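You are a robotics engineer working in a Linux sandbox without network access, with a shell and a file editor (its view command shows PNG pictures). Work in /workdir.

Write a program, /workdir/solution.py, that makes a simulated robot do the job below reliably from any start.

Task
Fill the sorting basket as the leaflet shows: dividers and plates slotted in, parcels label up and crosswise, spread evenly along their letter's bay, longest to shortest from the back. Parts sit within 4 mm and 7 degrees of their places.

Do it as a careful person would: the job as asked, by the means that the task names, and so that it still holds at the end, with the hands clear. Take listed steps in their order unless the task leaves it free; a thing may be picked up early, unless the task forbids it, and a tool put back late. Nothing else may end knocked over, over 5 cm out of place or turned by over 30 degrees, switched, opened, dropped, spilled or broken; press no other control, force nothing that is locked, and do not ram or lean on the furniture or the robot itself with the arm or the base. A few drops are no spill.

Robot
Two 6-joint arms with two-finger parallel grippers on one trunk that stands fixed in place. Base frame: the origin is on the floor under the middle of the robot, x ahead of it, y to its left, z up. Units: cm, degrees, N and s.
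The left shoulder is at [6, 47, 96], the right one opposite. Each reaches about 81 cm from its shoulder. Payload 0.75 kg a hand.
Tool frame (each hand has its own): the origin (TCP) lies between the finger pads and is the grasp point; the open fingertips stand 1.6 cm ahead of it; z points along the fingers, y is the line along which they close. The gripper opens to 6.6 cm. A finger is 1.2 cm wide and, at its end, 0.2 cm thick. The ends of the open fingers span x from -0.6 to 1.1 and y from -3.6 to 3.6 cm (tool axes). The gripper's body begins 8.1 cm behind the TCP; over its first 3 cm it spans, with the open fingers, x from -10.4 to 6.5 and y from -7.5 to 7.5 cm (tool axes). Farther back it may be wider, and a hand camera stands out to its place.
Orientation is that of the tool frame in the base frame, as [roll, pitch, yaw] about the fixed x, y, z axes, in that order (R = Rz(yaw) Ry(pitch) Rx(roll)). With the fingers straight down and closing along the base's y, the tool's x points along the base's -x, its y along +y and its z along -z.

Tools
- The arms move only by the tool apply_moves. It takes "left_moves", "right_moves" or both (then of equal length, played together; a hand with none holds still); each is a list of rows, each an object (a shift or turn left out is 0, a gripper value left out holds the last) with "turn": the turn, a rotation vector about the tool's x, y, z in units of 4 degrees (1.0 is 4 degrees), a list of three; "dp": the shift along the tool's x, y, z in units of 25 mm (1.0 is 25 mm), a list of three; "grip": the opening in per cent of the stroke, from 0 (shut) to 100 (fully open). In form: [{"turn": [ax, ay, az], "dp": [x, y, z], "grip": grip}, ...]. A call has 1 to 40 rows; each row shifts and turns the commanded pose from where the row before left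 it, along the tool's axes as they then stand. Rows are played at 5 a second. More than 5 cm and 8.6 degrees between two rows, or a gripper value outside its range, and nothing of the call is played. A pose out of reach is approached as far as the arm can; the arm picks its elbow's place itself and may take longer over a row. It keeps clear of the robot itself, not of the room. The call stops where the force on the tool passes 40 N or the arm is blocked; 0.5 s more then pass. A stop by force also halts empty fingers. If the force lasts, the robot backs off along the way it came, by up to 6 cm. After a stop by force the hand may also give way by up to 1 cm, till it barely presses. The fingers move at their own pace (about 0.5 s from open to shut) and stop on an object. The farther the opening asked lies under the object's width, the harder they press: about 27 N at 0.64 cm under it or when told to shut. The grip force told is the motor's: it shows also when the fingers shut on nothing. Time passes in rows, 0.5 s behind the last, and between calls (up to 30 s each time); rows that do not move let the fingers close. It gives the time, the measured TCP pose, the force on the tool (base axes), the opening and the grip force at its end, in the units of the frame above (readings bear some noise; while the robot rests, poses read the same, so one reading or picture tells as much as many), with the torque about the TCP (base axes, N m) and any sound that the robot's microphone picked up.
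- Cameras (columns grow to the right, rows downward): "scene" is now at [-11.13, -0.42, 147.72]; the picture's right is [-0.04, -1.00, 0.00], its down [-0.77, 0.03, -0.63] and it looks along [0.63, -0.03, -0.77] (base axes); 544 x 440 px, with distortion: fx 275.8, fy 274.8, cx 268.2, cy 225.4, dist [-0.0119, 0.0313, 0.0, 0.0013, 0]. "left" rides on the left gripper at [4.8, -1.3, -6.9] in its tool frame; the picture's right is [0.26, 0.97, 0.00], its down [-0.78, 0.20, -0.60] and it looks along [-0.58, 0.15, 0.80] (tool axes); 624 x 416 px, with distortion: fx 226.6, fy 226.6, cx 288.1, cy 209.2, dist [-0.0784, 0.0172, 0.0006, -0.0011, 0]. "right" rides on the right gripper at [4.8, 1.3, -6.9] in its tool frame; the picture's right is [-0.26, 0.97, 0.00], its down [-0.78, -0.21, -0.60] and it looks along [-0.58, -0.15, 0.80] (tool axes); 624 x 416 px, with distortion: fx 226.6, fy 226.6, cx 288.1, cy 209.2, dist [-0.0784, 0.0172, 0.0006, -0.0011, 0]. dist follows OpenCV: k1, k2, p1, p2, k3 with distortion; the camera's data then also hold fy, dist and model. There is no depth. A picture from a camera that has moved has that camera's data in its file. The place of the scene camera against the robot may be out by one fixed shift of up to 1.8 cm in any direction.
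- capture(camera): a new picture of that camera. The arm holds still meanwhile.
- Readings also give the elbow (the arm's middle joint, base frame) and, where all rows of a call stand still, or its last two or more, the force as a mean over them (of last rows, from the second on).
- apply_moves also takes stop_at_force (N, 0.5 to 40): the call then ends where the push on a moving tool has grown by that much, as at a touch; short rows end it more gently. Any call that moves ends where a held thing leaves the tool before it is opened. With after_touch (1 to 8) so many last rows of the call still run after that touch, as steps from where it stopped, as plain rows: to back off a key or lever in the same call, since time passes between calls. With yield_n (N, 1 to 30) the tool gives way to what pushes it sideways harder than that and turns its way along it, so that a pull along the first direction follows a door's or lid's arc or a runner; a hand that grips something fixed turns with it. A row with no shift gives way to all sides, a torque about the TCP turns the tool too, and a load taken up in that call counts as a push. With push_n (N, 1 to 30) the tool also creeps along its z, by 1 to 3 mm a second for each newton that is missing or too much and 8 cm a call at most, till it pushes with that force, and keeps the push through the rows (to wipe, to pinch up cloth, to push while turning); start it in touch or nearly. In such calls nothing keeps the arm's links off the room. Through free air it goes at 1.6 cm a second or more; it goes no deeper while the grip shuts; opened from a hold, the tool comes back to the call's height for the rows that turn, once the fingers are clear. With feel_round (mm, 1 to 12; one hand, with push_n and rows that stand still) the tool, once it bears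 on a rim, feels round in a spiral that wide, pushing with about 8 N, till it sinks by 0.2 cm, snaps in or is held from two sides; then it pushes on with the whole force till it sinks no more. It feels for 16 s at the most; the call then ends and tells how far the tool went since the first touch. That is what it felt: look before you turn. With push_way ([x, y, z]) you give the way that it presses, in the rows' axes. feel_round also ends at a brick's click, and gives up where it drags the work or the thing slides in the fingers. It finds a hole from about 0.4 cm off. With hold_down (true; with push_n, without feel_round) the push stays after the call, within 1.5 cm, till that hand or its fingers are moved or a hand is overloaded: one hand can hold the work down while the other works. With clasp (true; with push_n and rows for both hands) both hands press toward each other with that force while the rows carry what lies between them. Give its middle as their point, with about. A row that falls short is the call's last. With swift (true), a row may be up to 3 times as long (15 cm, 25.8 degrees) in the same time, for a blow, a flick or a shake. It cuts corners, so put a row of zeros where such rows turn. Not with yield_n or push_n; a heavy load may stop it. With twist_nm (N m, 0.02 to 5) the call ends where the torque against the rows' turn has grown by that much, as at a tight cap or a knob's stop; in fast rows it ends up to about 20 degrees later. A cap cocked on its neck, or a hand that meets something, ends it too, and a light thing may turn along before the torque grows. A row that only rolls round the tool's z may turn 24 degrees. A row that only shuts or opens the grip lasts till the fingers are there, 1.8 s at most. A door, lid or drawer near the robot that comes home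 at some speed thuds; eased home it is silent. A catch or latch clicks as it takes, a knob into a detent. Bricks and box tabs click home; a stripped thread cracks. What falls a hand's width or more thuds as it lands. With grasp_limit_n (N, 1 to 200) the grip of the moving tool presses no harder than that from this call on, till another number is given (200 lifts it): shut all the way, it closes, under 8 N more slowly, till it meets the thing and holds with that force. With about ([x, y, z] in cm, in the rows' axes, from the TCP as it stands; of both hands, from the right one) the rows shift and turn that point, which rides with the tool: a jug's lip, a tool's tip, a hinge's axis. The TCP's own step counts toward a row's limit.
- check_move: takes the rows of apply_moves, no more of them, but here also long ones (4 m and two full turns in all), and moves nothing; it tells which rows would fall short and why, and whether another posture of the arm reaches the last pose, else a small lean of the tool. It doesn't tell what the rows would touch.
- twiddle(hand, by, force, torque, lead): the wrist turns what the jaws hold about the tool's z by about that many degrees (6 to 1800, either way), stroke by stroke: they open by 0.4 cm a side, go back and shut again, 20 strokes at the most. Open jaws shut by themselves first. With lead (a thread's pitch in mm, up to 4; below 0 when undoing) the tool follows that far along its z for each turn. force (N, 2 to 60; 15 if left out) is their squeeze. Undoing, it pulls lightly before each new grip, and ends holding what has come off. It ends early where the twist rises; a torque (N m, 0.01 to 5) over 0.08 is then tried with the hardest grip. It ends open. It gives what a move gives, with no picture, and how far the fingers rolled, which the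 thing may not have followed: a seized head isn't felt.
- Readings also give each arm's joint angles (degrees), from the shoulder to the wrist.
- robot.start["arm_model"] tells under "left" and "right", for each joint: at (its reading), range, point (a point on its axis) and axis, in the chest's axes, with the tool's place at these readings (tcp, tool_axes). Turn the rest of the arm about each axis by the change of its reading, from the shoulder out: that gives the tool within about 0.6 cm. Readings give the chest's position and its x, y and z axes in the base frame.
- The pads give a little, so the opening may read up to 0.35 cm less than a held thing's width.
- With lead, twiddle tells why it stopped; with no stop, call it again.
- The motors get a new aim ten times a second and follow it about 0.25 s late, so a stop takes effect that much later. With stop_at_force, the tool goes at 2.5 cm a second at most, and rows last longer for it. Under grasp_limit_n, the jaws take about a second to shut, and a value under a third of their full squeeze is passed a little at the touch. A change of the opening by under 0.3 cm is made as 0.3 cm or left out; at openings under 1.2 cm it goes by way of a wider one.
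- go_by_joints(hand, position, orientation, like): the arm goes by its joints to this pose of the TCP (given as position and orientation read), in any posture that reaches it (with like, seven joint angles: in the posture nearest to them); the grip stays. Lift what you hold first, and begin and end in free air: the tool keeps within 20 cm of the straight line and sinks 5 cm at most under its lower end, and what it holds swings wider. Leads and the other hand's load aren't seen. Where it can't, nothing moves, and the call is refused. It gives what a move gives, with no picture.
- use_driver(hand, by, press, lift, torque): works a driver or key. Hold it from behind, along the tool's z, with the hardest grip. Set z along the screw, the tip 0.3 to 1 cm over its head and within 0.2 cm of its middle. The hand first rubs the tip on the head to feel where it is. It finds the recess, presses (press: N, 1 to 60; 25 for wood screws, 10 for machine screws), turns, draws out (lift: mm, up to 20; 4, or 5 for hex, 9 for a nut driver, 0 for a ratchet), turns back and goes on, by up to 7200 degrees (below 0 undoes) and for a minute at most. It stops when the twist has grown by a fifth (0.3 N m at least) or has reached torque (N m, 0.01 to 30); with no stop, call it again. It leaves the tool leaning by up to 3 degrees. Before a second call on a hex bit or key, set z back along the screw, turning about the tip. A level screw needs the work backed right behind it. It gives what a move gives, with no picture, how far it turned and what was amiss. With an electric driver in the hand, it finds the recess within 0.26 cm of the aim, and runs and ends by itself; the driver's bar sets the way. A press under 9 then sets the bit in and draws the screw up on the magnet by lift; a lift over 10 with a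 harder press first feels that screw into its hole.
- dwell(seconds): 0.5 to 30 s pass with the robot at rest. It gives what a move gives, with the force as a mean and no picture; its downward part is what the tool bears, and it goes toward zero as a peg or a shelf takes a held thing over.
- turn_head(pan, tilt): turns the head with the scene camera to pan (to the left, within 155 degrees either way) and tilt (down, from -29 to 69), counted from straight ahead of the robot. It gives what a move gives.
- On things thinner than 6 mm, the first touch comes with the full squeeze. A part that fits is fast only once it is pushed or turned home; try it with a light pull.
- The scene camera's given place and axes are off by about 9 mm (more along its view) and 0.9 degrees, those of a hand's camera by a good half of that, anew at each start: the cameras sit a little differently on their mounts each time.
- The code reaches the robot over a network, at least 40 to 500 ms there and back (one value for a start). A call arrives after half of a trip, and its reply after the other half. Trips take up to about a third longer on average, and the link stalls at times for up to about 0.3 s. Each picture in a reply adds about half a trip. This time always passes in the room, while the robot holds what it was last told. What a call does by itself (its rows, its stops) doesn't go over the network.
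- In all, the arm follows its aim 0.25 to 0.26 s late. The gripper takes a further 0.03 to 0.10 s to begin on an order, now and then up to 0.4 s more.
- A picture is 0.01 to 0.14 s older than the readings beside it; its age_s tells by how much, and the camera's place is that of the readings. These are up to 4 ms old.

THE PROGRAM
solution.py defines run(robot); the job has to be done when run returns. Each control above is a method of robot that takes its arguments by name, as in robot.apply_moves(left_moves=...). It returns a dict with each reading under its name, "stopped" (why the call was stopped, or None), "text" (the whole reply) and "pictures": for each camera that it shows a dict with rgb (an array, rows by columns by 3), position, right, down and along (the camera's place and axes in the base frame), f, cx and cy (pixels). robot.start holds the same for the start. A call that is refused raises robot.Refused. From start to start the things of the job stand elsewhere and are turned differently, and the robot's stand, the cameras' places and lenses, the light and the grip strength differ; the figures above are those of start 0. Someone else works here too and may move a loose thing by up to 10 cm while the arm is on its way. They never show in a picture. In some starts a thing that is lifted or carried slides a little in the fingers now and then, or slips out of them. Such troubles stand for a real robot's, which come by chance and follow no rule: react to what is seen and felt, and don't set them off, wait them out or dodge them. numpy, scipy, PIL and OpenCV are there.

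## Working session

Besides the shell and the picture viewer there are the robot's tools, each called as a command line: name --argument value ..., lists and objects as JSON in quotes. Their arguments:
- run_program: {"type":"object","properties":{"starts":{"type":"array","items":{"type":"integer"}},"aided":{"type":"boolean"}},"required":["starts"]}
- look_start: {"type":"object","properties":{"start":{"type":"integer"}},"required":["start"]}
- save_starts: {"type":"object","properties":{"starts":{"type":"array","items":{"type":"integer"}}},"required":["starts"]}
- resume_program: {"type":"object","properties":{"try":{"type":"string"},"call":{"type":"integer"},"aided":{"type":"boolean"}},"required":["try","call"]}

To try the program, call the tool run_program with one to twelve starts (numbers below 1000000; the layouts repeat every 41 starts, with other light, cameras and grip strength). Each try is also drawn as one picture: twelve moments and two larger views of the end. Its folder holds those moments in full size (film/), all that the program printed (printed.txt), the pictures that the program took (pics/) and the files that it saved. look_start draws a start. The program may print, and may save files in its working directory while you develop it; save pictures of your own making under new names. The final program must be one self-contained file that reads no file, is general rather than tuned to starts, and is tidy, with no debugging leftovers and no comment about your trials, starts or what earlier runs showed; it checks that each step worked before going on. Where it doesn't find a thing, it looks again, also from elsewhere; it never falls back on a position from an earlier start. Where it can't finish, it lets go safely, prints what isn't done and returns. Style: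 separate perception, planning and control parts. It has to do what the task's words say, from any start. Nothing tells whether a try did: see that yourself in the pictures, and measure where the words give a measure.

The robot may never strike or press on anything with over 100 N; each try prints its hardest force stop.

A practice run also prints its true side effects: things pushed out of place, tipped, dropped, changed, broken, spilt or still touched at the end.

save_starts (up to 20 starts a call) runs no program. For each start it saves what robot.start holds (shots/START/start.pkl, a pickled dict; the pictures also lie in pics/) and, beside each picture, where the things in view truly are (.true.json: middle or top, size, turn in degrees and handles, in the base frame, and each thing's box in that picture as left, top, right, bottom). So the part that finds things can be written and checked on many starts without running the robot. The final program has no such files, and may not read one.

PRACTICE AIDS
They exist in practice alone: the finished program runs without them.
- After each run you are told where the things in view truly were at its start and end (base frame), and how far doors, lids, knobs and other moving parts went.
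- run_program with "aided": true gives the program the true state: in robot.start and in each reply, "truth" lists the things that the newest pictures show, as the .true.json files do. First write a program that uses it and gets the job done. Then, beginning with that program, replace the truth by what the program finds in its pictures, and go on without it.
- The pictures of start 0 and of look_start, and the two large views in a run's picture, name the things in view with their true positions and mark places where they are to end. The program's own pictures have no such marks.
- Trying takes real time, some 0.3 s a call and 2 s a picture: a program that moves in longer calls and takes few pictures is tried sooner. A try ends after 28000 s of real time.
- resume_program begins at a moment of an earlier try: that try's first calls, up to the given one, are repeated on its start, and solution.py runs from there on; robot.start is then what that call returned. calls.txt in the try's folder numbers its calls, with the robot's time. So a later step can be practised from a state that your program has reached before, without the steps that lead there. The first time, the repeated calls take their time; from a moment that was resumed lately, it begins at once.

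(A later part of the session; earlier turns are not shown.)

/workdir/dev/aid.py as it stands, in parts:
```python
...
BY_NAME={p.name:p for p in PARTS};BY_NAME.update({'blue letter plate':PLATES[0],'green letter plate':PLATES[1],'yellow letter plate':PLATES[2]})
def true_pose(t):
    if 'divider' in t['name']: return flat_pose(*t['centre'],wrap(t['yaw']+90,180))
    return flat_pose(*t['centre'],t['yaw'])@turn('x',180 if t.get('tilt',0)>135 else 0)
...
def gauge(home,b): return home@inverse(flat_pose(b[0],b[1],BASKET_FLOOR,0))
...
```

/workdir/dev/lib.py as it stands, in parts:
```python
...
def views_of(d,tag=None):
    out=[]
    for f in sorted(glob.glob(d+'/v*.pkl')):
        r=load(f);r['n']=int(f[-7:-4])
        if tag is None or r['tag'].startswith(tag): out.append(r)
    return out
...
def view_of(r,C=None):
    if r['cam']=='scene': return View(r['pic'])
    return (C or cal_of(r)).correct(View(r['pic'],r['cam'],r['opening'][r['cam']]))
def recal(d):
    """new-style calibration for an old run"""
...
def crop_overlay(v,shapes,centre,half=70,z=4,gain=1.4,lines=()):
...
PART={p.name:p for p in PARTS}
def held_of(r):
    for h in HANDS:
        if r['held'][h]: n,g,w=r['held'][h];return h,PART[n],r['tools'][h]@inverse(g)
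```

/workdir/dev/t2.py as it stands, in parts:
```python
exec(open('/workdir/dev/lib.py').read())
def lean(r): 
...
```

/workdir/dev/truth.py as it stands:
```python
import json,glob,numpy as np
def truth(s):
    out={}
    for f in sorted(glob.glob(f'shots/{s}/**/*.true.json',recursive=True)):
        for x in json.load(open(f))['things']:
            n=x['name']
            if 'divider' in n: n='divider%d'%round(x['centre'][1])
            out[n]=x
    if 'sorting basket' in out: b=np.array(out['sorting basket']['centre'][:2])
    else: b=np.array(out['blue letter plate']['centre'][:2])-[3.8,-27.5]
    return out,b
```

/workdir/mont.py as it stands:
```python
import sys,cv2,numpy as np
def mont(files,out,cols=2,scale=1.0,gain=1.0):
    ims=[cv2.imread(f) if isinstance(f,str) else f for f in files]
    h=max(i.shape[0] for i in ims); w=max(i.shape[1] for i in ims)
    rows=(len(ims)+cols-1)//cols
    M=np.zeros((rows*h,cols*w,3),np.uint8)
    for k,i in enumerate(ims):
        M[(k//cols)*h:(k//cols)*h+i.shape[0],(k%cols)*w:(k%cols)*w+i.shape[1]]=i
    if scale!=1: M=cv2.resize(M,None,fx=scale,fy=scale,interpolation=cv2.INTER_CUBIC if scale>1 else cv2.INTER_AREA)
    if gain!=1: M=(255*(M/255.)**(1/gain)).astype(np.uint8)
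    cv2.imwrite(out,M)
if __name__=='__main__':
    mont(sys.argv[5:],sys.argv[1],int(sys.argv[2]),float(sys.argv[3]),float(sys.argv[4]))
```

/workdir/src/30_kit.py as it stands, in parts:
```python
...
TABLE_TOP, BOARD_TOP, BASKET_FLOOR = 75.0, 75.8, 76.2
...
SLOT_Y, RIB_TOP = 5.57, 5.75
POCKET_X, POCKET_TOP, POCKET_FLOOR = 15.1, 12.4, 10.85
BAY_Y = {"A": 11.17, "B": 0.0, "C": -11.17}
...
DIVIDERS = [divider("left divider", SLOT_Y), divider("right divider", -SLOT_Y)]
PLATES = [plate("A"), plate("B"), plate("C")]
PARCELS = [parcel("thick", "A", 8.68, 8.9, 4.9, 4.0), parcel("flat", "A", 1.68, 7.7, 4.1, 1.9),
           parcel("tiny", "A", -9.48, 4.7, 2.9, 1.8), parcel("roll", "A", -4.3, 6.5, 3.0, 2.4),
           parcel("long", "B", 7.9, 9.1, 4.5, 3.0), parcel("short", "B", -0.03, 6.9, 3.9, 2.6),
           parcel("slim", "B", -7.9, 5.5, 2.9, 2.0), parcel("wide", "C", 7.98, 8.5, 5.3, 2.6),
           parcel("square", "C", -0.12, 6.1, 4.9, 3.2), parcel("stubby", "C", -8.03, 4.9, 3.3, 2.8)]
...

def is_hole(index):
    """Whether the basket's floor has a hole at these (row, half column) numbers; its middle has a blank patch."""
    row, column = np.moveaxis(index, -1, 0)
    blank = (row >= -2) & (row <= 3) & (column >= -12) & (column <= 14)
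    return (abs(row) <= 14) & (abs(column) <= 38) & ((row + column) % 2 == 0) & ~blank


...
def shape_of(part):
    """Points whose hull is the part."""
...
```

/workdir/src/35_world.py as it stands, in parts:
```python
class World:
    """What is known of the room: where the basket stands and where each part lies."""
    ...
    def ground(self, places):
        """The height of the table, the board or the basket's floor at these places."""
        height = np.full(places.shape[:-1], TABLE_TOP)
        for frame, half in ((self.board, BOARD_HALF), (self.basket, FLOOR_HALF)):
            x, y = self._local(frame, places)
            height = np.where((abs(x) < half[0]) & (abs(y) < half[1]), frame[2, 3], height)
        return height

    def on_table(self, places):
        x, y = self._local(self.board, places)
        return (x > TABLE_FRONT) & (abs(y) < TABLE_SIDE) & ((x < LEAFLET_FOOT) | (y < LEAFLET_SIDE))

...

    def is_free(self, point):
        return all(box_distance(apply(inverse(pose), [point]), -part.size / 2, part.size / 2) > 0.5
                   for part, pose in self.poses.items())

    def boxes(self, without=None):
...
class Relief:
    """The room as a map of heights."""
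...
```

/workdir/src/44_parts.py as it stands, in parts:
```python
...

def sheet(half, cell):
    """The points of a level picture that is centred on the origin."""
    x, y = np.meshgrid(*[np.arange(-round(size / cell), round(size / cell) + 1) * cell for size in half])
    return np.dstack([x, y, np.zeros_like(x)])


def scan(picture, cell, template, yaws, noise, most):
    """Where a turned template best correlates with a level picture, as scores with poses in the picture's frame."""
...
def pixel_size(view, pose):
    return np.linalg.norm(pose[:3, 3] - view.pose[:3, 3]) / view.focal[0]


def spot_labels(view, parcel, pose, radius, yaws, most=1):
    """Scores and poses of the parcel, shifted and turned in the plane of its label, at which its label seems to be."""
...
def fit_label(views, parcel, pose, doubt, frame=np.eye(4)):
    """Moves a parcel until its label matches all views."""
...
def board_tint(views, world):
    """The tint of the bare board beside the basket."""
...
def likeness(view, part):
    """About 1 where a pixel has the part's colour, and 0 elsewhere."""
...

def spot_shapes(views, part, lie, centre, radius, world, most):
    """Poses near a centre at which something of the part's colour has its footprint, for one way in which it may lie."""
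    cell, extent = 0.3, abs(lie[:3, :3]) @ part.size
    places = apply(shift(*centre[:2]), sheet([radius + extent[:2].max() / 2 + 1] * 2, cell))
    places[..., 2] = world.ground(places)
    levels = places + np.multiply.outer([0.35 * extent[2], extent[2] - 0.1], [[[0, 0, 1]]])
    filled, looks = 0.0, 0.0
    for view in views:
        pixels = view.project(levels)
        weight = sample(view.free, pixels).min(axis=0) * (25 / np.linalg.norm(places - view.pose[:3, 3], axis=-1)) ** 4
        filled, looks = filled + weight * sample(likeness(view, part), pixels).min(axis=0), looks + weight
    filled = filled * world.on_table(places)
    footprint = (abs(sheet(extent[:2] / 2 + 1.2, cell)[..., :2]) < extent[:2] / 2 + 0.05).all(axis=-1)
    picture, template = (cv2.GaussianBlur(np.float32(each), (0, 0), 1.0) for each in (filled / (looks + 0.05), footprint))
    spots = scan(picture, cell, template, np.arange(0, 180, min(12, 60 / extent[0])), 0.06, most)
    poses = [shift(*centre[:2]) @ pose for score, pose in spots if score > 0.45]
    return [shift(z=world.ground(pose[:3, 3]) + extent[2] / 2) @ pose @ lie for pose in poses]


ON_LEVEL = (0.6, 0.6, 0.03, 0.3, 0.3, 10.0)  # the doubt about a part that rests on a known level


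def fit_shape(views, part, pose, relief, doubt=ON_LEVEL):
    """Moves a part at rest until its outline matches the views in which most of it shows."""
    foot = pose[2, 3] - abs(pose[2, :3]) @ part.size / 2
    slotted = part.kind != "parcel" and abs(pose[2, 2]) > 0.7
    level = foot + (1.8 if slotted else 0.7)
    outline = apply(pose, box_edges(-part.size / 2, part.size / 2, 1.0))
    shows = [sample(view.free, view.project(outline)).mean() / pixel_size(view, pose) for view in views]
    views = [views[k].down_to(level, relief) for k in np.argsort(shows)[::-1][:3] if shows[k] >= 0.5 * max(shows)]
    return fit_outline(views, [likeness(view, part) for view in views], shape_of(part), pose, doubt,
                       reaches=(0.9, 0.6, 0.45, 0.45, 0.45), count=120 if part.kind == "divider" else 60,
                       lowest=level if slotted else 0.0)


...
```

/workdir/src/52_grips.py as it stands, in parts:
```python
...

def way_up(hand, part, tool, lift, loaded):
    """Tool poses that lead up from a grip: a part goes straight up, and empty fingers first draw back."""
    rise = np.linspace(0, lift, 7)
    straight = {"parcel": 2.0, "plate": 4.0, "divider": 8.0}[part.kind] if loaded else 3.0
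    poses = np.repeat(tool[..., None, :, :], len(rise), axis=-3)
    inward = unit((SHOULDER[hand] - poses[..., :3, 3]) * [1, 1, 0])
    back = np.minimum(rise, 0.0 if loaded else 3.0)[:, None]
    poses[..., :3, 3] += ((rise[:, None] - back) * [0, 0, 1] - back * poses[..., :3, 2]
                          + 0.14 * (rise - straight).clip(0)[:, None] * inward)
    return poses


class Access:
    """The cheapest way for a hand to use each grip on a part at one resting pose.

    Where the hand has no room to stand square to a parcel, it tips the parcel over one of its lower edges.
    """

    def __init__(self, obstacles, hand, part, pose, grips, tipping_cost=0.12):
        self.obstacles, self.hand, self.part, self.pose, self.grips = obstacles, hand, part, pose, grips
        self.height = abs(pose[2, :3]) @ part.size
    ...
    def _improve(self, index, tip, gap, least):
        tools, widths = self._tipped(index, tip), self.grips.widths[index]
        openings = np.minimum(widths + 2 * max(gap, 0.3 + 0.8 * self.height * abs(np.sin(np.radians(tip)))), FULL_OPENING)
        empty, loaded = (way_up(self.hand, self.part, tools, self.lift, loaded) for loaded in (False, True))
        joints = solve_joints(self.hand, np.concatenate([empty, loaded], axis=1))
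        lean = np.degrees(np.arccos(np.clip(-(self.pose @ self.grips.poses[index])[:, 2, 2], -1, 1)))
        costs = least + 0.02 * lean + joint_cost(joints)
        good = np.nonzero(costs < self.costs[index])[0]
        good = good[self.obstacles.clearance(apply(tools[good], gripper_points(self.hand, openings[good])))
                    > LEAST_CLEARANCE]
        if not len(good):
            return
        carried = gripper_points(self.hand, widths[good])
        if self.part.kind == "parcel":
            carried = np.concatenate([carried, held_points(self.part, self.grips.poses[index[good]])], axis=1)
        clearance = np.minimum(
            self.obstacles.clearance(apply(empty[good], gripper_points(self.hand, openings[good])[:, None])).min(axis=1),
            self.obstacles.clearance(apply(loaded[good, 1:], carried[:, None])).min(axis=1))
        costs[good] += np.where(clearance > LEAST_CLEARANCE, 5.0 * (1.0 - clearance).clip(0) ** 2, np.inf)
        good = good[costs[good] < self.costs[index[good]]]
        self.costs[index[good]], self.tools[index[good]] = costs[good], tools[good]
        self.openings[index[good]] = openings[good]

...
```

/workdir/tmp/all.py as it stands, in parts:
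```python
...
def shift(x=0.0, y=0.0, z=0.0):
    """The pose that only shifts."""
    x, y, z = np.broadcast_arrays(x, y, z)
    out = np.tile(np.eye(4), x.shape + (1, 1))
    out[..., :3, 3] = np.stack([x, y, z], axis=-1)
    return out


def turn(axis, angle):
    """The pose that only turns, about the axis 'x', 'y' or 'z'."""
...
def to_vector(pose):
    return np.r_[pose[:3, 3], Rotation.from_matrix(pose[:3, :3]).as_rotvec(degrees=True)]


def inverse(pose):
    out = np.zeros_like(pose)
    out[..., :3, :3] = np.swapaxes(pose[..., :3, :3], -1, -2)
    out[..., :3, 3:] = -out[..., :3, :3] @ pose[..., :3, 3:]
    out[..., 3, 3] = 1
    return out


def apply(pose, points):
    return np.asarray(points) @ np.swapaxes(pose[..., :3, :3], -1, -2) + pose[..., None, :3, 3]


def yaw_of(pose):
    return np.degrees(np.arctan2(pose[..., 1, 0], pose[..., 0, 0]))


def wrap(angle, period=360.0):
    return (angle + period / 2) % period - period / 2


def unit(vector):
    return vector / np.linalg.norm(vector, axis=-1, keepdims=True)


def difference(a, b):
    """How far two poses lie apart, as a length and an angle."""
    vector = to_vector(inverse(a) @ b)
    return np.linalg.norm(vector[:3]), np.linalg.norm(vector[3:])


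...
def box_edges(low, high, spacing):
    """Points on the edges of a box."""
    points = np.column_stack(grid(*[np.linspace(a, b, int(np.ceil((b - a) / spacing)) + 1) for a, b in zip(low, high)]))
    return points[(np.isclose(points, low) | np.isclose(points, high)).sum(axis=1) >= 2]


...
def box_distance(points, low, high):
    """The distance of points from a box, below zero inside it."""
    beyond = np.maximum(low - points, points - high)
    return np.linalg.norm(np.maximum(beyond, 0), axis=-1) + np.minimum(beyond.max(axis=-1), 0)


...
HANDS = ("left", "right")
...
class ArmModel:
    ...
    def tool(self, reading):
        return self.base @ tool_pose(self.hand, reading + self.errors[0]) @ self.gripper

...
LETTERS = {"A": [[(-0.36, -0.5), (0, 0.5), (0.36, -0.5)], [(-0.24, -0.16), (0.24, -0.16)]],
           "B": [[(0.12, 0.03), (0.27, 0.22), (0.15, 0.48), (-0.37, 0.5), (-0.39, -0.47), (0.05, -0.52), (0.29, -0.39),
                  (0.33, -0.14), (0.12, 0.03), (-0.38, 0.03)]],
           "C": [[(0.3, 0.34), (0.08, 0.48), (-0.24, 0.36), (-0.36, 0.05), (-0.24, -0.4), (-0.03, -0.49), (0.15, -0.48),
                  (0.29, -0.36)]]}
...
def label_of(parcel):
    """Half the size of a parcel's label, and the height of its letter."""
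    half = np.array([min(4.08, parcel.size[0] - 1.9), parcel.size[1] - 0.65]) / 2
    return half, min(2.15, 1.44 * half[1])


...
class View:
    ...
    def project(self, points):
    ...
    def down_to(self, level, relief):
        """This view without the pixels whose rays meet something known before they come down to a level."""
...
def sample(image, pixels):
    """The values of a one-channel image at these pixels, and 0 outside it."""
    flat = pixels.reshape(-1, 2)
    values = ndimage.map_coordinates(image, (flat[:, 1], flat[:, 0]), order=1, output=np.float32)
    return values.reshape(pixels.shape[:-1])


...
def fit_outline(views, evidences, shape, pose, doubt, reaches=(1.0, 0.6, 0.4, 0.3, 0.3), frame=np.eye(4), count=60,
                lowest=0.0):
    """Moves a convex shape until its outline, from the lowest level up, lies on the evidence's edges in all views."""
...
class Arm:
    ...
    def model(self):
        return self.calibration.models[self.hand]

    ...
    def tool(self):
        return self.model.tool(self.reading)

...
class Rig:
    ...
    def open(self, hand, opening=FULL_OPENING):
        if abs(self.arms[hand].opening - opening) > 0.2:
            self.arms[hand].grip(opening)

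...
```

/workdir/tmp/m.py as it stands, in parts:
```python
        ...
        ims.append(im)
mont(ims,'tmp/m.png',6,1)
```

```bash
cd /workdir && python3 - <<'E'
s=open('src/52_grips.py').read()
a=s.index('def way_up(');b=s.index('class Access:')
s=s[:a]+'''def way_up(part, tool, lift, loaded):
    """Tool poses that lead up from a grip and a little toward the robot. Empty fingers first draw back."""
    rise = np.linspace(0, lift, 7)[:, None]
    straight = {"parcel": 2.0, "plate": 4.0, "divider": 8.0}[part.kind] if loaded else 3.0
    back = np.minimum(rise, 0.0 if loaded else 3.0)
    poses = np.repeat(tool[..., None, :, :], len(rise), axis=-3)
    poses[..., :3, 3] += (rise - back) * [0, 0, 1] - back * poses[..., :3, 2] - (rise - straight).clip(0) * [0.17, 0, 0]
    return poses


'''+s[b:]
s=s.replace("way_up(self.hand, self.part,","way_up(self.part,")
open('src/52_grips.py','w').write(s)
E
(python3 dev/t2.py pldi 14 4 10 0 9 > tmp/p1.txt 2>&1;python3 dev/t2.py pa 19 2 8 10 14 20 4 >> tmp/p1.txt 2>&1) &  python3 dev/t2.py pa 19 0 29 31 32 9 15 12 > tmp/p2.txt 2>&1; wait; cat tmp/p1.txt tmp/p2.txt
```

```text
4 [61.2  1. ] 6s A: SLIDE[-15.   2.] 22 rx(l40/t0)->R61,-8(l40/t0) 13 ry(l60/t0)>>ly->T(l50/t0) | B: SLIDE[-15.  -4.] 14 rx(l40/t0)->R61,-14(l40/t0) 4 rx(l60/t0)->T(l60/t0)
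10 [56.2  6. ] 3s B: 23 rx(l40/t0)->R58,-7(l40/t0) 14 ry(l50/t0)>>ly->T(l50/t0) | C: SLIDE[-15.  -2.] 3 rx(l30/t0)->T(l30/t0)
0 [56.2  1. ] 1s 
9 [51.2  6. ] 2s 
2 [46.2  6. ] 13s 
8 [46.2  1. ] 19s stubby: 20 ly(l50/t0)>>ry->R42,-29(l20/t0) 3 ry(l0/t0)->T(l0/t7)
10 [56.2  6. ] 13s 
14 [51.2  1. ] 12s stubby: 25 ly(l60/t25)>>ry->T(l10/t13)
20 [ 41.2 -14. ] 19s 
4 [61.2  1. ] 16s stubby: 28 ly(l20/t25)>>ry->R48,-26(l50/t0) 5 ry(l10/t0)->T(l10/t13)
0 [56.2  1. ] 20s stubby: 23 ly(l30/t0)>>ry->R43,-29(l40/t0) 3 ry(l0/t0)->T(l0/t13)
29 [56.2 -9. ] 37s roll: SLIDE[-13.   0.] 5 ly(l10/t0)->T(l10/t0) | stubby: 20 ly(l40/t7)>>ry->R52,-36(l30/t0) 3 ry(l0/t0)->T(l0/t13)
31 [41.2  1. ] 15s stubby: FAIL
32 [56.2  1. ] 23s stubby: 28 ly(l50/t19)>>ry->R43,-29(l20/t0) 3 ry(l0/t0)->T(l0/t13)
9 [51.2  6. ] 13s 
15 [ 51.2 -14. ] 18s 
12 [41.2 -9. ] 12s 
```

```bash
cd /workdir
cat runs/015_start9/log.txt runs/015_start12/log.txt | grep -o 'v[0-9]* \(grip\|RESULT\).*floor [0-9]* lead.*' | sed 's/truth.*floor//; s/unseen floor//; s/  */ /g' | awk '{printf "%s %s h%s L%s %s%s,%s,%s | ", $1,substr($2,1,1),$3,$5,$6,$7,$8,$NF}' | cut -c1-4200; echo; grep -A14 '^plate C' runs/015_start9/log.txt | cut -c1-170
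```

```text
v21 g h384 L1 [0.22,-0.65,0.01] | v24 g h694 L43 [-0.030.06,0.03,0.01] | v25 g h578 L43 [0.03,0.02,-0.01] | v26 g h371 L23 [-0.03-0.03,0.03,-0.05] | v27 R h752 L36 [0.03,0.01,0.07] | v31 g h468 L36 [0.01,0.,0.07] | v32 g h370 L40 [0.,0.02,-0.07] | v33 g h239 L12 [-0.02-0.02,-0.04,-0.03] | v34 R h587 L28 [0.04,0.01,0.06] | v38 g h447 L7 [0.080.07,0.07,0.04] | v39 g h431 L11 [-0.03-0.01,0.06,-0.04] | v40 g h431 L6 [0.07,-0.01,0.13] | v41 R h502 L8 [-0.02-0.,0.09,0.02] | v52 g h235 L4 [-0.050.02,0.26,0.02] | v53 g h249 L5 [-0.-0.,0.19,-0.02] | v54 g h258 L1 [0.06,-0.01,-0.02] | v55 R h322 L17 [-0.01-0.01,0.21,0.04] | v59 g h225 L1 [-0.03-0.08,-0.03,-0.07] | v60 g h51 L2 [-0.05-0.07,-0.17,0.12] | v61 g h50 L2 [-0.02-0.11,-0.22,-0.07] | v62 R h322 L16 [0.03,-0.01,-0.08] | v68 g h93 L6 [0.01,-0.04,0.04] | v69 g h82 L2 [-0.04-0.01,0.01,0.01] | v70 g h81 L2 [0.02,-0.01,0.07] | v71 R h290 L18 [-0.040.03,-0.,-0.14] | v75 g h200 L5 [-0.03-0.08,0.07,-0.08] | v76 g h78 L0 [-1.53-0.05,-0.04,-0.31] | v77 g h77 L2 [-1.51-0.03,-0.05,-0.46] | v78 R h226 L10 [0.03,0.02,0.02] | v82 g h144 L5 [0.,0.03,] | v83 g h87 L0 [-1.62-0.01,0.02,0.05] | v84 g h72 L0 [-0.85-1.15,0.,-0.09] | v85 R h135 L6 [-0.0.,0.03,-0.05] | v89 g h251 L6 [0.07,0.01,0.04] | v90 g h93 L1 [-0.10.07,-0.04,0.08] | v91 g h162 L4 [0.04,-0.05,-0.12] | v92 R h321 L6 [0.04,-0.01,0.04] | v96 g h339 L3 [0.03,-0.07,-0.03] | v97 g h103 L1 [-0.03-0.04,0.06,0.08] | v98 g h81 L1 [0.03,-0.04,] | v99 R h412 L4 [0.02,0.11,0.11] | v103 g h189 L0 [-0.76-0.33,-0.01,0.02] | v104 g h74 L1 [-0.020.02,-0.03,-0.08] | v105 g h64 L1 [-0.060.02,-0.07,-0.57] | v106 R h240 L1 [0.05,0.06,0.03] | v112 g h241 L1 [0.020.03,0.02,0.01] | v113 g h132 L0 [-0.02-0.01,-0.01,0.12] | v114 g h120 L2 [-0.-0.02,-0.01,-0.13] | v115 R h198 L6 [0.010.01,0.05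,0.04] | v126 g h118 L5 [0.01,-0.13,] | v129 R h212 L18 [0.01,0.05,-0.01] | v17 g h107 L1 [0.34,-2.,0.08] | v18 g h727 L43 [0.05,-0.,-0.03] | v19 g h664 L33 [-0.010.06,0.04,0.06] | v20 g h474 L22 [0.0.06,0.05,0.05] | v21 R h846 L36 [-0.-0.08,0.03,-0.11] | v25 g h458 L43 [-0.09-0.05,-0.03,0.09] | v26 g h384 L37 [-0.010.04,-0.03,0.05] | v27 g h266 L17 [0.01,0.11,0.06] | v28 R h612 L39 [-0.01-0.12,-0.02,-0.12] | v32 g h580 L10 [-0.08-0.21,-0.12,-0.07] | v33 g h571 L10 [-0.0.01,-0.13,0.03] | 

plate C t=370 real 510 call 181
 pick right axis y pad [0.  0.  1.3] lean 40 tip 0 at [ 58.75 -22.01  78.5 ]
  at pick [-0.05  0.16 -0.07 -0.26 -0.08 -0.08]
  shut right 0.4 0.29 32.8
  v51 grip truth-est [-0.21  0.17  0.05] yaw -0 tilt 0 (est tilt 0) no floor
 then right axis y pad [0.08 0.   1.32] lean 40 tip 0 at [55.45 -6.84 89.55]
  v52 grip truth-est [-0.17  0.14  0.01] yaw -1 tilt 0 (est tilt 0) floor 235 lead 4 [-0.05  0.02  0.26  0.26  0.32  0.02]
  above [ 0.07  0.02 -0.18] [-0.2   0.18  0.04] [-5.1, -2.1, -0.8]
  v53 grip truth-est [-0.11  0.09  0.11] yaw -0 tilt 0 (est tilt 0) floor 249 lead 5 [-0.   -0.    0.19  0.18  0.35 -0.02]
  tried [0.21 0.05 0.83] [ 0.37 -0.46  0.11] [5.1, 2.3, 1.7]
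  above [-0.02 -0.01 -0.19] [-0.19  0.33  0.07] [0.9, -0.4, -2.5]
  tried [ 0.01 -0.16 -0.08] [-0.4   0.    0.24] [4.9, 2.2, 0.3]
  down 0.3 [ 0.01 -0.13  0.23] [4.4, 1.3, 4.9]
  down -0.2 [ 0.17 -0.12  0.19] [-0.3, -1.8, 7.1]
  down -0.7 [ 0.22 -0.09  0.17] [-2.4, -3.1, 8.0]
```

```bash
cd /workdir && cat > tmp/c.py <<'E'
exec(open('/workdir/dev/lib.py').read())
A={r['n']:r for r in views_of('runs/015_start9')}
ims=[]
for n in (24,27,38,41,49,53):
    r=A[n];v=view_of(r);im=(255*(v.rgb[...,::-1]/255.)**(1/1.4)).astype(np.uint8).copy();h=held_of(r)
    if h:
        for q in v.project(apply(h[2],box_edges(-h[1].size/2,h[1].size/2,.5))): cv2.circle(im,tuple(np.round(q).astype(int)),1,(0,255,255),-1)
    cv2.putText(im,'%d %s'%(n,r['tag']),(5,20),0,.6,(255,255,0),2);ims.append(im[:330,60:520])
cv2.imwrite('tmp/m.png',np.vstack([np.hstack(ims[:3]),np.hstack(ims[3:])]))
E
python3 tmp/c.py
```

```text
(no output)
```

View /workdir/tmp/m.png

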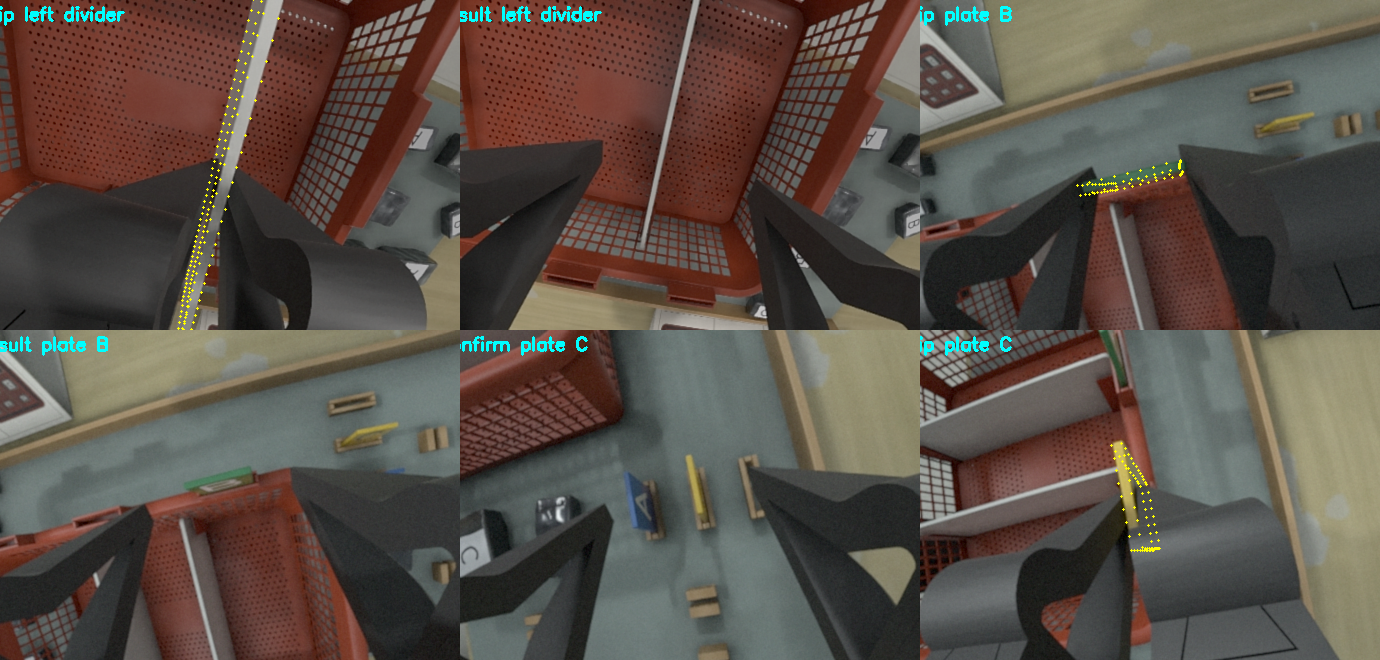

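```bash
cd /workdir && python3 - <<'E'
s=open('src/44_parts.py').read()
a=s.index('def spot_shapes(');
s=s[:a]+'''def spot_shapes(zone, part, lie, world, most):
    """Poses in a zone at which something of the part's colour has its footprint, for one way in which it may lie."""
    cell, extent, middle = 0.3, abs(lie[:3, :3]) @ part.size, shift(*zone.centre[:2])
    places = apply(middle, sheet([zone.radius + extent[:2].max() / 2 + 1] * 2, cell))
    places[..., 2] = world.ground(places)
    levels = places + np.multiply.outer([0.35 * extent[2], extent[2] - 0.1], [[[0, 0, 1]]])
    filled, looks = 0.0, 0.05
    for view in zone.views:
        pixels = view.project(levels)
        nearness = 25 / np.linalg.norm(places - view.pose[:3, 3], axis=-1)
        weight = sample(view.free, pixels).min(axis=0) * nearness ** 4
        filled, looks = filled + weight * sample(likeness(view, part), pixels).min(axis=0), looks + weight
    footprint = (abs(sheet(extent[:2] / 2 + 1.2, cell)[..., :2]) < extent[:2] / 2 + 0.05).all(axis=-1)
    picture, template = (cv2.GaussianBlur(np.float32(each), (0, 0), 1.0)
                         for each in (filled / looks * world.on_table(places), footprint))
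    spots = scan(picture, cell, template, np.arange(0, 180, min(12, 60 / extent[0])), 0.06, most)
    poses = [middle @ pose for score, pose in spots if score > 0.45]
    return [shift(z=world.ground(pose[:3, 3]) + extent[2] / 2) @ pose @ lie for pose in poses]


def fit_shape(views, part, pose, relief):
    """Moves a part at rest until its outline matches the views in which most of it shows."""
    foot = pose[2, 3] - abs(pose[2, :3]) @ part.size / 2
    slotted = part.kind != "parcel" and abs(pose[2, 2]) > 0.7
    level = foot + (1.8 if slotted else 0.7)
    outline = apply(pose, box_edges(-part.size / 2, part.size / 2, 1.0))
    shows = [sample(view.free, view.project(outline)).mean() / pixel_size(view, pose) for view in views]
    views = [views[k].down_to(level, relief) for k in np.argsort(shows)[::-1][:3] if shows[k] >= 0.5 * max(shows)]
    return fit_outline(views, [likeness(view, part) for view in views], shape_of(part), pose, ON_LEVEL,
                       reaches=(0.9, 0.6, 0.45, 0.45, 0.45), count=120 if part.kind == "divider" else 60,
                       lowest=level if slotted else 0.0)


def fit_resting_label(view, parcel, pose):
    """Fits the label of a parcel at rest, which lies level unless a tilt explains its label clearly better."""
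    level = fit_label([view], parcel, pose, ON_LEVEL)
    if not 0.7 < level.score < 0.95:
        return level
    tilted = fit_label([view], parcel, level.pose, (0.6, 0.6, 0.15, 10, 10, 10))
    return tilted if tilted.score > level.score + 0.025 else level


def find_labelled(zone, parcels, world):
    """The poses of those parcels whose labels show in a zone."""
    options = []
    for parcel, view in itertools.product(parcels, zone.views):
        level = shift(*zone.centre[:2], BOARD_TOP + parcel.size[2] / 2)
        for score, pose in spot_labels(view, parcel, level, zone.radius, range(0, 360, 15), most=3):
            if score > 0.72:
                ray = pose[:3, 3] - view.pose[:3, 3]
                pose = shift(*(ray / ray[2] * (world.ground(pose[:3, 3]) - BOARD_TOP))) @ pose
                fit = max((fit_label([view], parcel, pose @ turn("z", yaw), ON_LEVEL) for yaw in (0, 180)),
                          key=lambda fit: fit.score)
                if fit.score > 0.8 and fit.seen > 0.6 and world.on_table(fit.pose[:3, 3]):
                    merit = fit.score - 0.1 * (1 - fit.seen) - 0.3 * pixel_size(view, pose)
                    options.append((merit, parcel, view, fit.pose))
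    found = {}
    for _, parcel, view, pose in sorted(options, key=lambda option: -option[0]):
        if parcel not in found and all(np.linalg.norm((pose - taken)[:2, 3]) > 2.0 for taken in found.values()):
            fit = fit_resting_label(view, parcel, pose)
            if fit.score > 0.87 and world.is_free(fit.pose[:3, 3], without=parcels):
                found[parcel] = fit.pose
    return found


def shape_options(zone, parts, world):
    """Where in a zone these parts may lie, judged by their outlines: each as a merit, a part and a pose."""
    relief, options = Relief(world), []
    bare = Zone([view.down_to(BASKET_FLOOR + 0.6, relief) for view in zone.views], zone.centre, zone.radius)
    for part in parts:
        is_parcel = part.kind == "parcel"
        lies = [turn("x", 180), turn("x", 90), turn("y", 90)] if is_parcel else [np.eye(4), turn("x", 90)]
        for rank, lie in enumerate(lies):
            for pose in spot_shapes(bare, part, lie, world, most=3):
                fit = fit_shape(zone.views, part, pose, relief)
                if fit.score > (0.4 if is_parcel else 0.5) and fit.seen > 0.4 and world.is_free(fit.pose[:3, 3]):
                    options.append((fit.score + 0.2 * fit.seen - 0.1 * min(rank, 1), part, fit.pose))
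    return options


def find_parts(zones, parts, world):
    """Enters those of the parts that show in the zones in the world: by their labels, then by their outlines."""
    for zone in zones:
        nearby = [parcel for parcel in PARCELS if (zone.has(world.poses[parcel], 5.0) if parcel in world.poses
                                                   else parcel in parts)]
        world.poses.update(find_labelled(zone, nearby, world))
    for kind in (PLATES, DIVIDERS, PARCELS):
        options = {}
        while missing := [part for part in kind if part in parts and part not in world.poses]:
            options.update({zone: shape_options(zone, missing, world) for zone in zones if zone not in options})
            ranked = [(*option, zone) for zone in zones for option in options[zone] if option[1] in missing]
            if not ranked:
                break
            _, part, pose, zone = max(ranked, key=lambda option: option[0])
            world.poses[part] = pose if part.kind == "parcel" else turned_like(pose, world.target(part))
            del options[zone]


def refit_resting(view, part, world):
    """The pose of a part that lies about where it is expected, or None if the view does not show it there."""
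    pose = world.poses[part]
    if part.kind != "parcel" or pose[2, 2] < 0.7:
        fit = fit_shape([view], part, pose, Relief(world, without=part))
        return fit.pose if fit.score > 0.4 and fit.seen > 0.25 else None
    view = view.down_to(pose[2, 3] + part.size[2] / 2, Relief(world, without=part))
    for start in [pose] + [spot for _, spot in spot_labels(view, part, pose, 1.5, range(-20, 21, 10))]:
        fit = fit_resting_label(view, part, start)
        if fit.score > 0.88 and fit.seen > 0.55:
            return fit.pose
    return None


def refit_held(view, part, pose, tool):
    """The pose of a held part that may have slid in the fingers, or None if the view does not tell."""
    doubt = np.array([0.5, 0.25, 0.5, 1.5, 8.0, 1.5])
    if part.kind == "divider":
        return None
    if part.kind == "plate":
        fit = fit_outline([view], [likeness(view, part)], shape_of(part), pose, 0.4 * doubt, frame=tool)
        return fit.pose if fit.score > 0.6 and fit.seen > 0.25 else None
    facing = [each for each in pose @ FLIPS if each[:3, 2] @ unit((view.pose - each)[:3, 3]) > 0.3]
    for sunk in (0.0, 0.8, 1.6):
        starts = [spot for each in facing
                  for _, spot in spot_labels(view, part, each @ shift(z=-sunk), 1.5, range(-20, 21, 10))]
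        fits = [fit_label([view], part, start, doubt, tool) for start in (starts if sunk else starts + facing)]
        best = max((fit for fit in fits if fit.seen > 0.55), key=lambda fit: fit.score, default=None)
        if best and best.score > 0.88:
            return best.pose
    return None
'''
s=s.replace('''def sheet(half, cell):''','''ON_LEVEL = (0.6, 0.6, 0.03, 0.3, 0.3, 10.0)  # the doubt about a part that rests on a known level


@dataclass(eq=False)
class Zone:
    """Views of what lies round a centre."""
    views: list
    centre: np.ndarray
    radius: float

    def has(self, pose, margin=0.0):
        return np.linalg.norm(pose[:2, 3] - self.centre[:2]) < self.radius + margin


def sheet(half, cell):''')
open('src/44_parts.py','w').write(s)

s=open('src/30_kit.py').read()
s=s.replace("POCKET_X, POCKET_TOP, POCKET_FLOOR = 15.1,","POCKET_X, POCKET_TOP, POCKET_FLOOR = 15.03,")
s=s.replace('''def is_hole(index):''','''FLIPS = np.array([np.eye(4), turn("z", 180), turn("x", 180), turn("y", 180)])  # a box looks the same after these


def turned_like(pose, model):
    """Of the two ways round in which a divider or a plate looks the same, the one that is nearer to a model."""
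    return pose if pose[:3, 0] @ model[:3, 0] > 0 else pose @ FLIPS[1]


def is_hole(index):''')
open('src/30_kit.py','w').write(s)

s=open('src/35_world.py').read()
s=s.replace('''    def is_free(self, point):
        return all(box_distance(apply(inverse(pose), [point]), -part.size / 2, part.size / 2) > 0.5
                   for part, pose in self.poses.items())
''','''    def is_free(self, point, without=()):
        return all(box_distance(apply(inverse(pose), [point]), -part.size / 2, part.size / 2) > 0.5
                   for part, pose in self.poses.items() if part not in without)

    def offset(self, part):
        """How far a part at rest lies from its place, as a length and an angle."""
        pose, target = self.poses[part], self.target(part)
        return difference(pose if part.kind == "parcel" else turned_like(pose, target), target)
''')
open('src/35_world.py','w').write(s)
E
cat > tmp/d.py <<'E'
exec(open('/workdir/dev/lib.py').read())
d='runs/015_start9';A=views_of(d);C,B=recal(d);T,b=truth(9);G=gauge(B,b)
w=World(B);tints_={}
for h in HANDS: tints_[h]=board_tint([view_of(r,C) for r in A if r['cam']==h and r['tag'].startswith('confirm')],w)
def tr(r,p,near):
    c=[t for t in r['truth'] if BY_NAME.get(t['name']) is p or (p.kind=='divider' and 'divider' in t['name'])]
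    return min((G@true_pose(t) for t in c),key=lambda q:np.linalg.norm((q-near)[:3,3]),default=None)
out=[]
for r in A:
    k,_,name=r['tag'].partition(' ')
    if k not in sys.argv[1].split(','): continue
    p=PART[name];v=view_of(r,C);v.board_tint=tints_[v.hand];w.basket=r['basket'];w.poses={PART[n]:q for n,q in r['poses'].items()};w.stands=r['stands'];t=time.time()
    if k in('confirm','result'):
        if k=='result' and held_of(r): continue
        e=refit_resting(view=v,part=p,world=w);near=w.poses[p]
    else:
        if not held_of(r): continue
        h,_,near=held_of(r);e=refit_held(v,p,near,r['tools'][h])
    q=tr(r,p,near)
    out.append('%d %s %s %s'%(r['n'],k[0],name[:7],'NONE' if e is None else 'nt' if q is None else '%s %.0f'%(np.round(10*(q-e)[:3,3]).astype(int),wrap(yaw_of(q)-yaw_of(e)))))
print(' | '.join(out))
E
python3 tmp/d.py confirm,result > tmp/o1.txt 2>&1 & python3 tmp/d.py grip,offer > tmp/o2.txt 2>&1; wait; cat tmp/o1.txt tmp/o2.txt | sed 's/  */ /g; s/\[ /[/g'
```

```text
Traceback (most recent call last):
 File "/workdir/tmp/d.py", line 15, in <module>
 e=refit_resting(view=v,part=p,world=w);near=w.poses[p]
 File "/workdir/tmp/all.py", line 1105, in refit_resting
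 pose = world.poses[part]
 ~~~~~~~~~~~^^^^^^
KeyError: Part(name='left divider', kind='divider', size=array([27.2, 0.4, 7.8]), place=array([[1. , 0. , 0. , 0. ],
 [0. , 1. , 0. , 5.57],
 [0. , 0. , 1. , 3.9 ],
 [0. , 0. , 0. , 1. ]]), letter='')
21 g left di NONE | 22 o left di NONE | 23 o left di NONE | 24 g left di NONE | 25 g left di NONE | 26 g left di NONE | 30 g right d NONE | 31 g right d NONE | 32 g right d NONE | 33 g right d NONE | 37 g plate B [-2 -1 0] -0 | 38 g plate B [-1 -1 0] -0 | 39 g plate B [-2 0 0] -0 | 40 g plate B [-1 0 0] -1 | 44 g plate B [0 -1 1] -0 | 45 g plate B [0 0 0] -0 | 46 g plate B [0 -1 1] 1 | 47 g plate B NONE | 51 g plate C [-1 1 2] -0 | 52 g plate C [0 0 1] -1 | 53 g plate C [0 0 2] -0 | 54 g plate C [-1 1 1] 0 | 58 g thick p NONE | 59 g thick p [-1 0 0] 1 | 60 g thick p [-1 -1 -2] 1 | 61 g thick p [-1 -2 -2] 1 | 65 g flat pa NONE | 66 o flat pa [1 0 0] 3 | 67 o flat pa NONE | 68 g flat pa [-1 1 0] 0 | 69 g flat pa NONE | 70 g flat pa NONE | 74 g tiny pa NONE | 75 g tiny pa [-1 1 0] -0 | 76 g tiny pa NONE | 77 g tiny pa NONE | 81 g roll pa NONE | 82 g roll pa NONE | 83 g roll pa NONE | 84 g roll pa NONE | 88 g short p [1 -1 0] -0 | 89 g short p NONE | 90 g short p NONE | 91 g short p NONE | 95 g slim pa NONE | 96 g slim pa NONE | 97 g slim pa NONE | 98 g slim pa NONE | 102 g wide pa [-1 1 -1] 2 | 103 g wide pa [0 0 0] 1 | 104 g wide pa [1 0 1] 2 | 105 g wide pa [1 1 0] 2 | 109 g square NONE | 110 o square [-1 2 0] -1 | 111 o square NONE | 112 g square [-1 0 -1] 0 | 113 g square [0 0 -1] -0 | 114 g square NONE | 118 g stubby [1 -1 -1] 0 | 119 g stubby NONE | 120 g stubby NONE | 121 g stubby NONE | 125 g stubby [1 0 -1] 0 | 126 g stubby NONE | 127 g stubby NONE | 128 g stubby NONE
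```

```bash
cd /workdir && sed -i "s/        if k=='result' and held_of(r): continue/        if p not in w.poses: continue/" tmp/d.py && cat > tmp/c.py <<'E'
exec(open('/workdir/dev/lib.py').read())
d='runs/015_start9';C,B=recal(d)
A={r['n']:r for r in views_of(d)}
ims=[]
for n in (58,69,74,81,89,96,114,126):
    r=A[n];v=view_of(r,C);h,p,pose=held_of(r)
    f=fit_label([v],p,pose,np.array([0.5, 0.25, 0.5, 1.5, 8.0, 1.5]),r['tools'][h]);print(n,'%.2f %.2f'%(f.score,f.seen),to_vector(inverse(pose)@f.pose))
    half,L=label_of(p);pts=[box_edges(np.r_[-half,0],np.r_[half,0],.2)]+[np.c_[np.array(s)*L,np.zeros(len(s))] for s in LETTERS[p.letter]]
    pts=np.vstack(pts)+[0,0,p.size[2]/2];v.rgb=v.rgb.copy();v.rgb[v.free==0,2]//=2
    ims.append(crop_overlay(v,[],(pose@shift(z=p.size[2]/2))[:3,3],half=85,z=2,lines=[(apply(f.pose,pts),(0,255,255))]))
cv2.imwrite('tmp/m.png',np.vstack([np.hstack(ims[:4]),np.hstack(ims[4:])]))
E
python3 tmp/c.py
```

```text
58 0.86 0.83 [-0.21  0.08  0.31  0.99  2.36 -1.07]
69 0.82 0.90 [-0.05  0.09 -0.01  0.27  3.12  0.68]
74 0.84 0.88 [ 0.19  0.08 -0.09 -0.97  2.92 -0.01]
81 0.76 0.84 [-0.14 -0.    0.09  0.09 -0.72  0.06]
89 0.81 0.85 [-0.1  -0.05  0.05  0.89  0.52  0.48]
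96 0.85 0.87 [-0.19  0.08 -0.07  0.29  2.75  0.09]
114 0.87 0.87 [0.04 0.16 0.14 0.6  0.45 0.12]
126 0.82 0.82 [ 0.43  0.   -0.05  0.25 -2.62  0.78]
```

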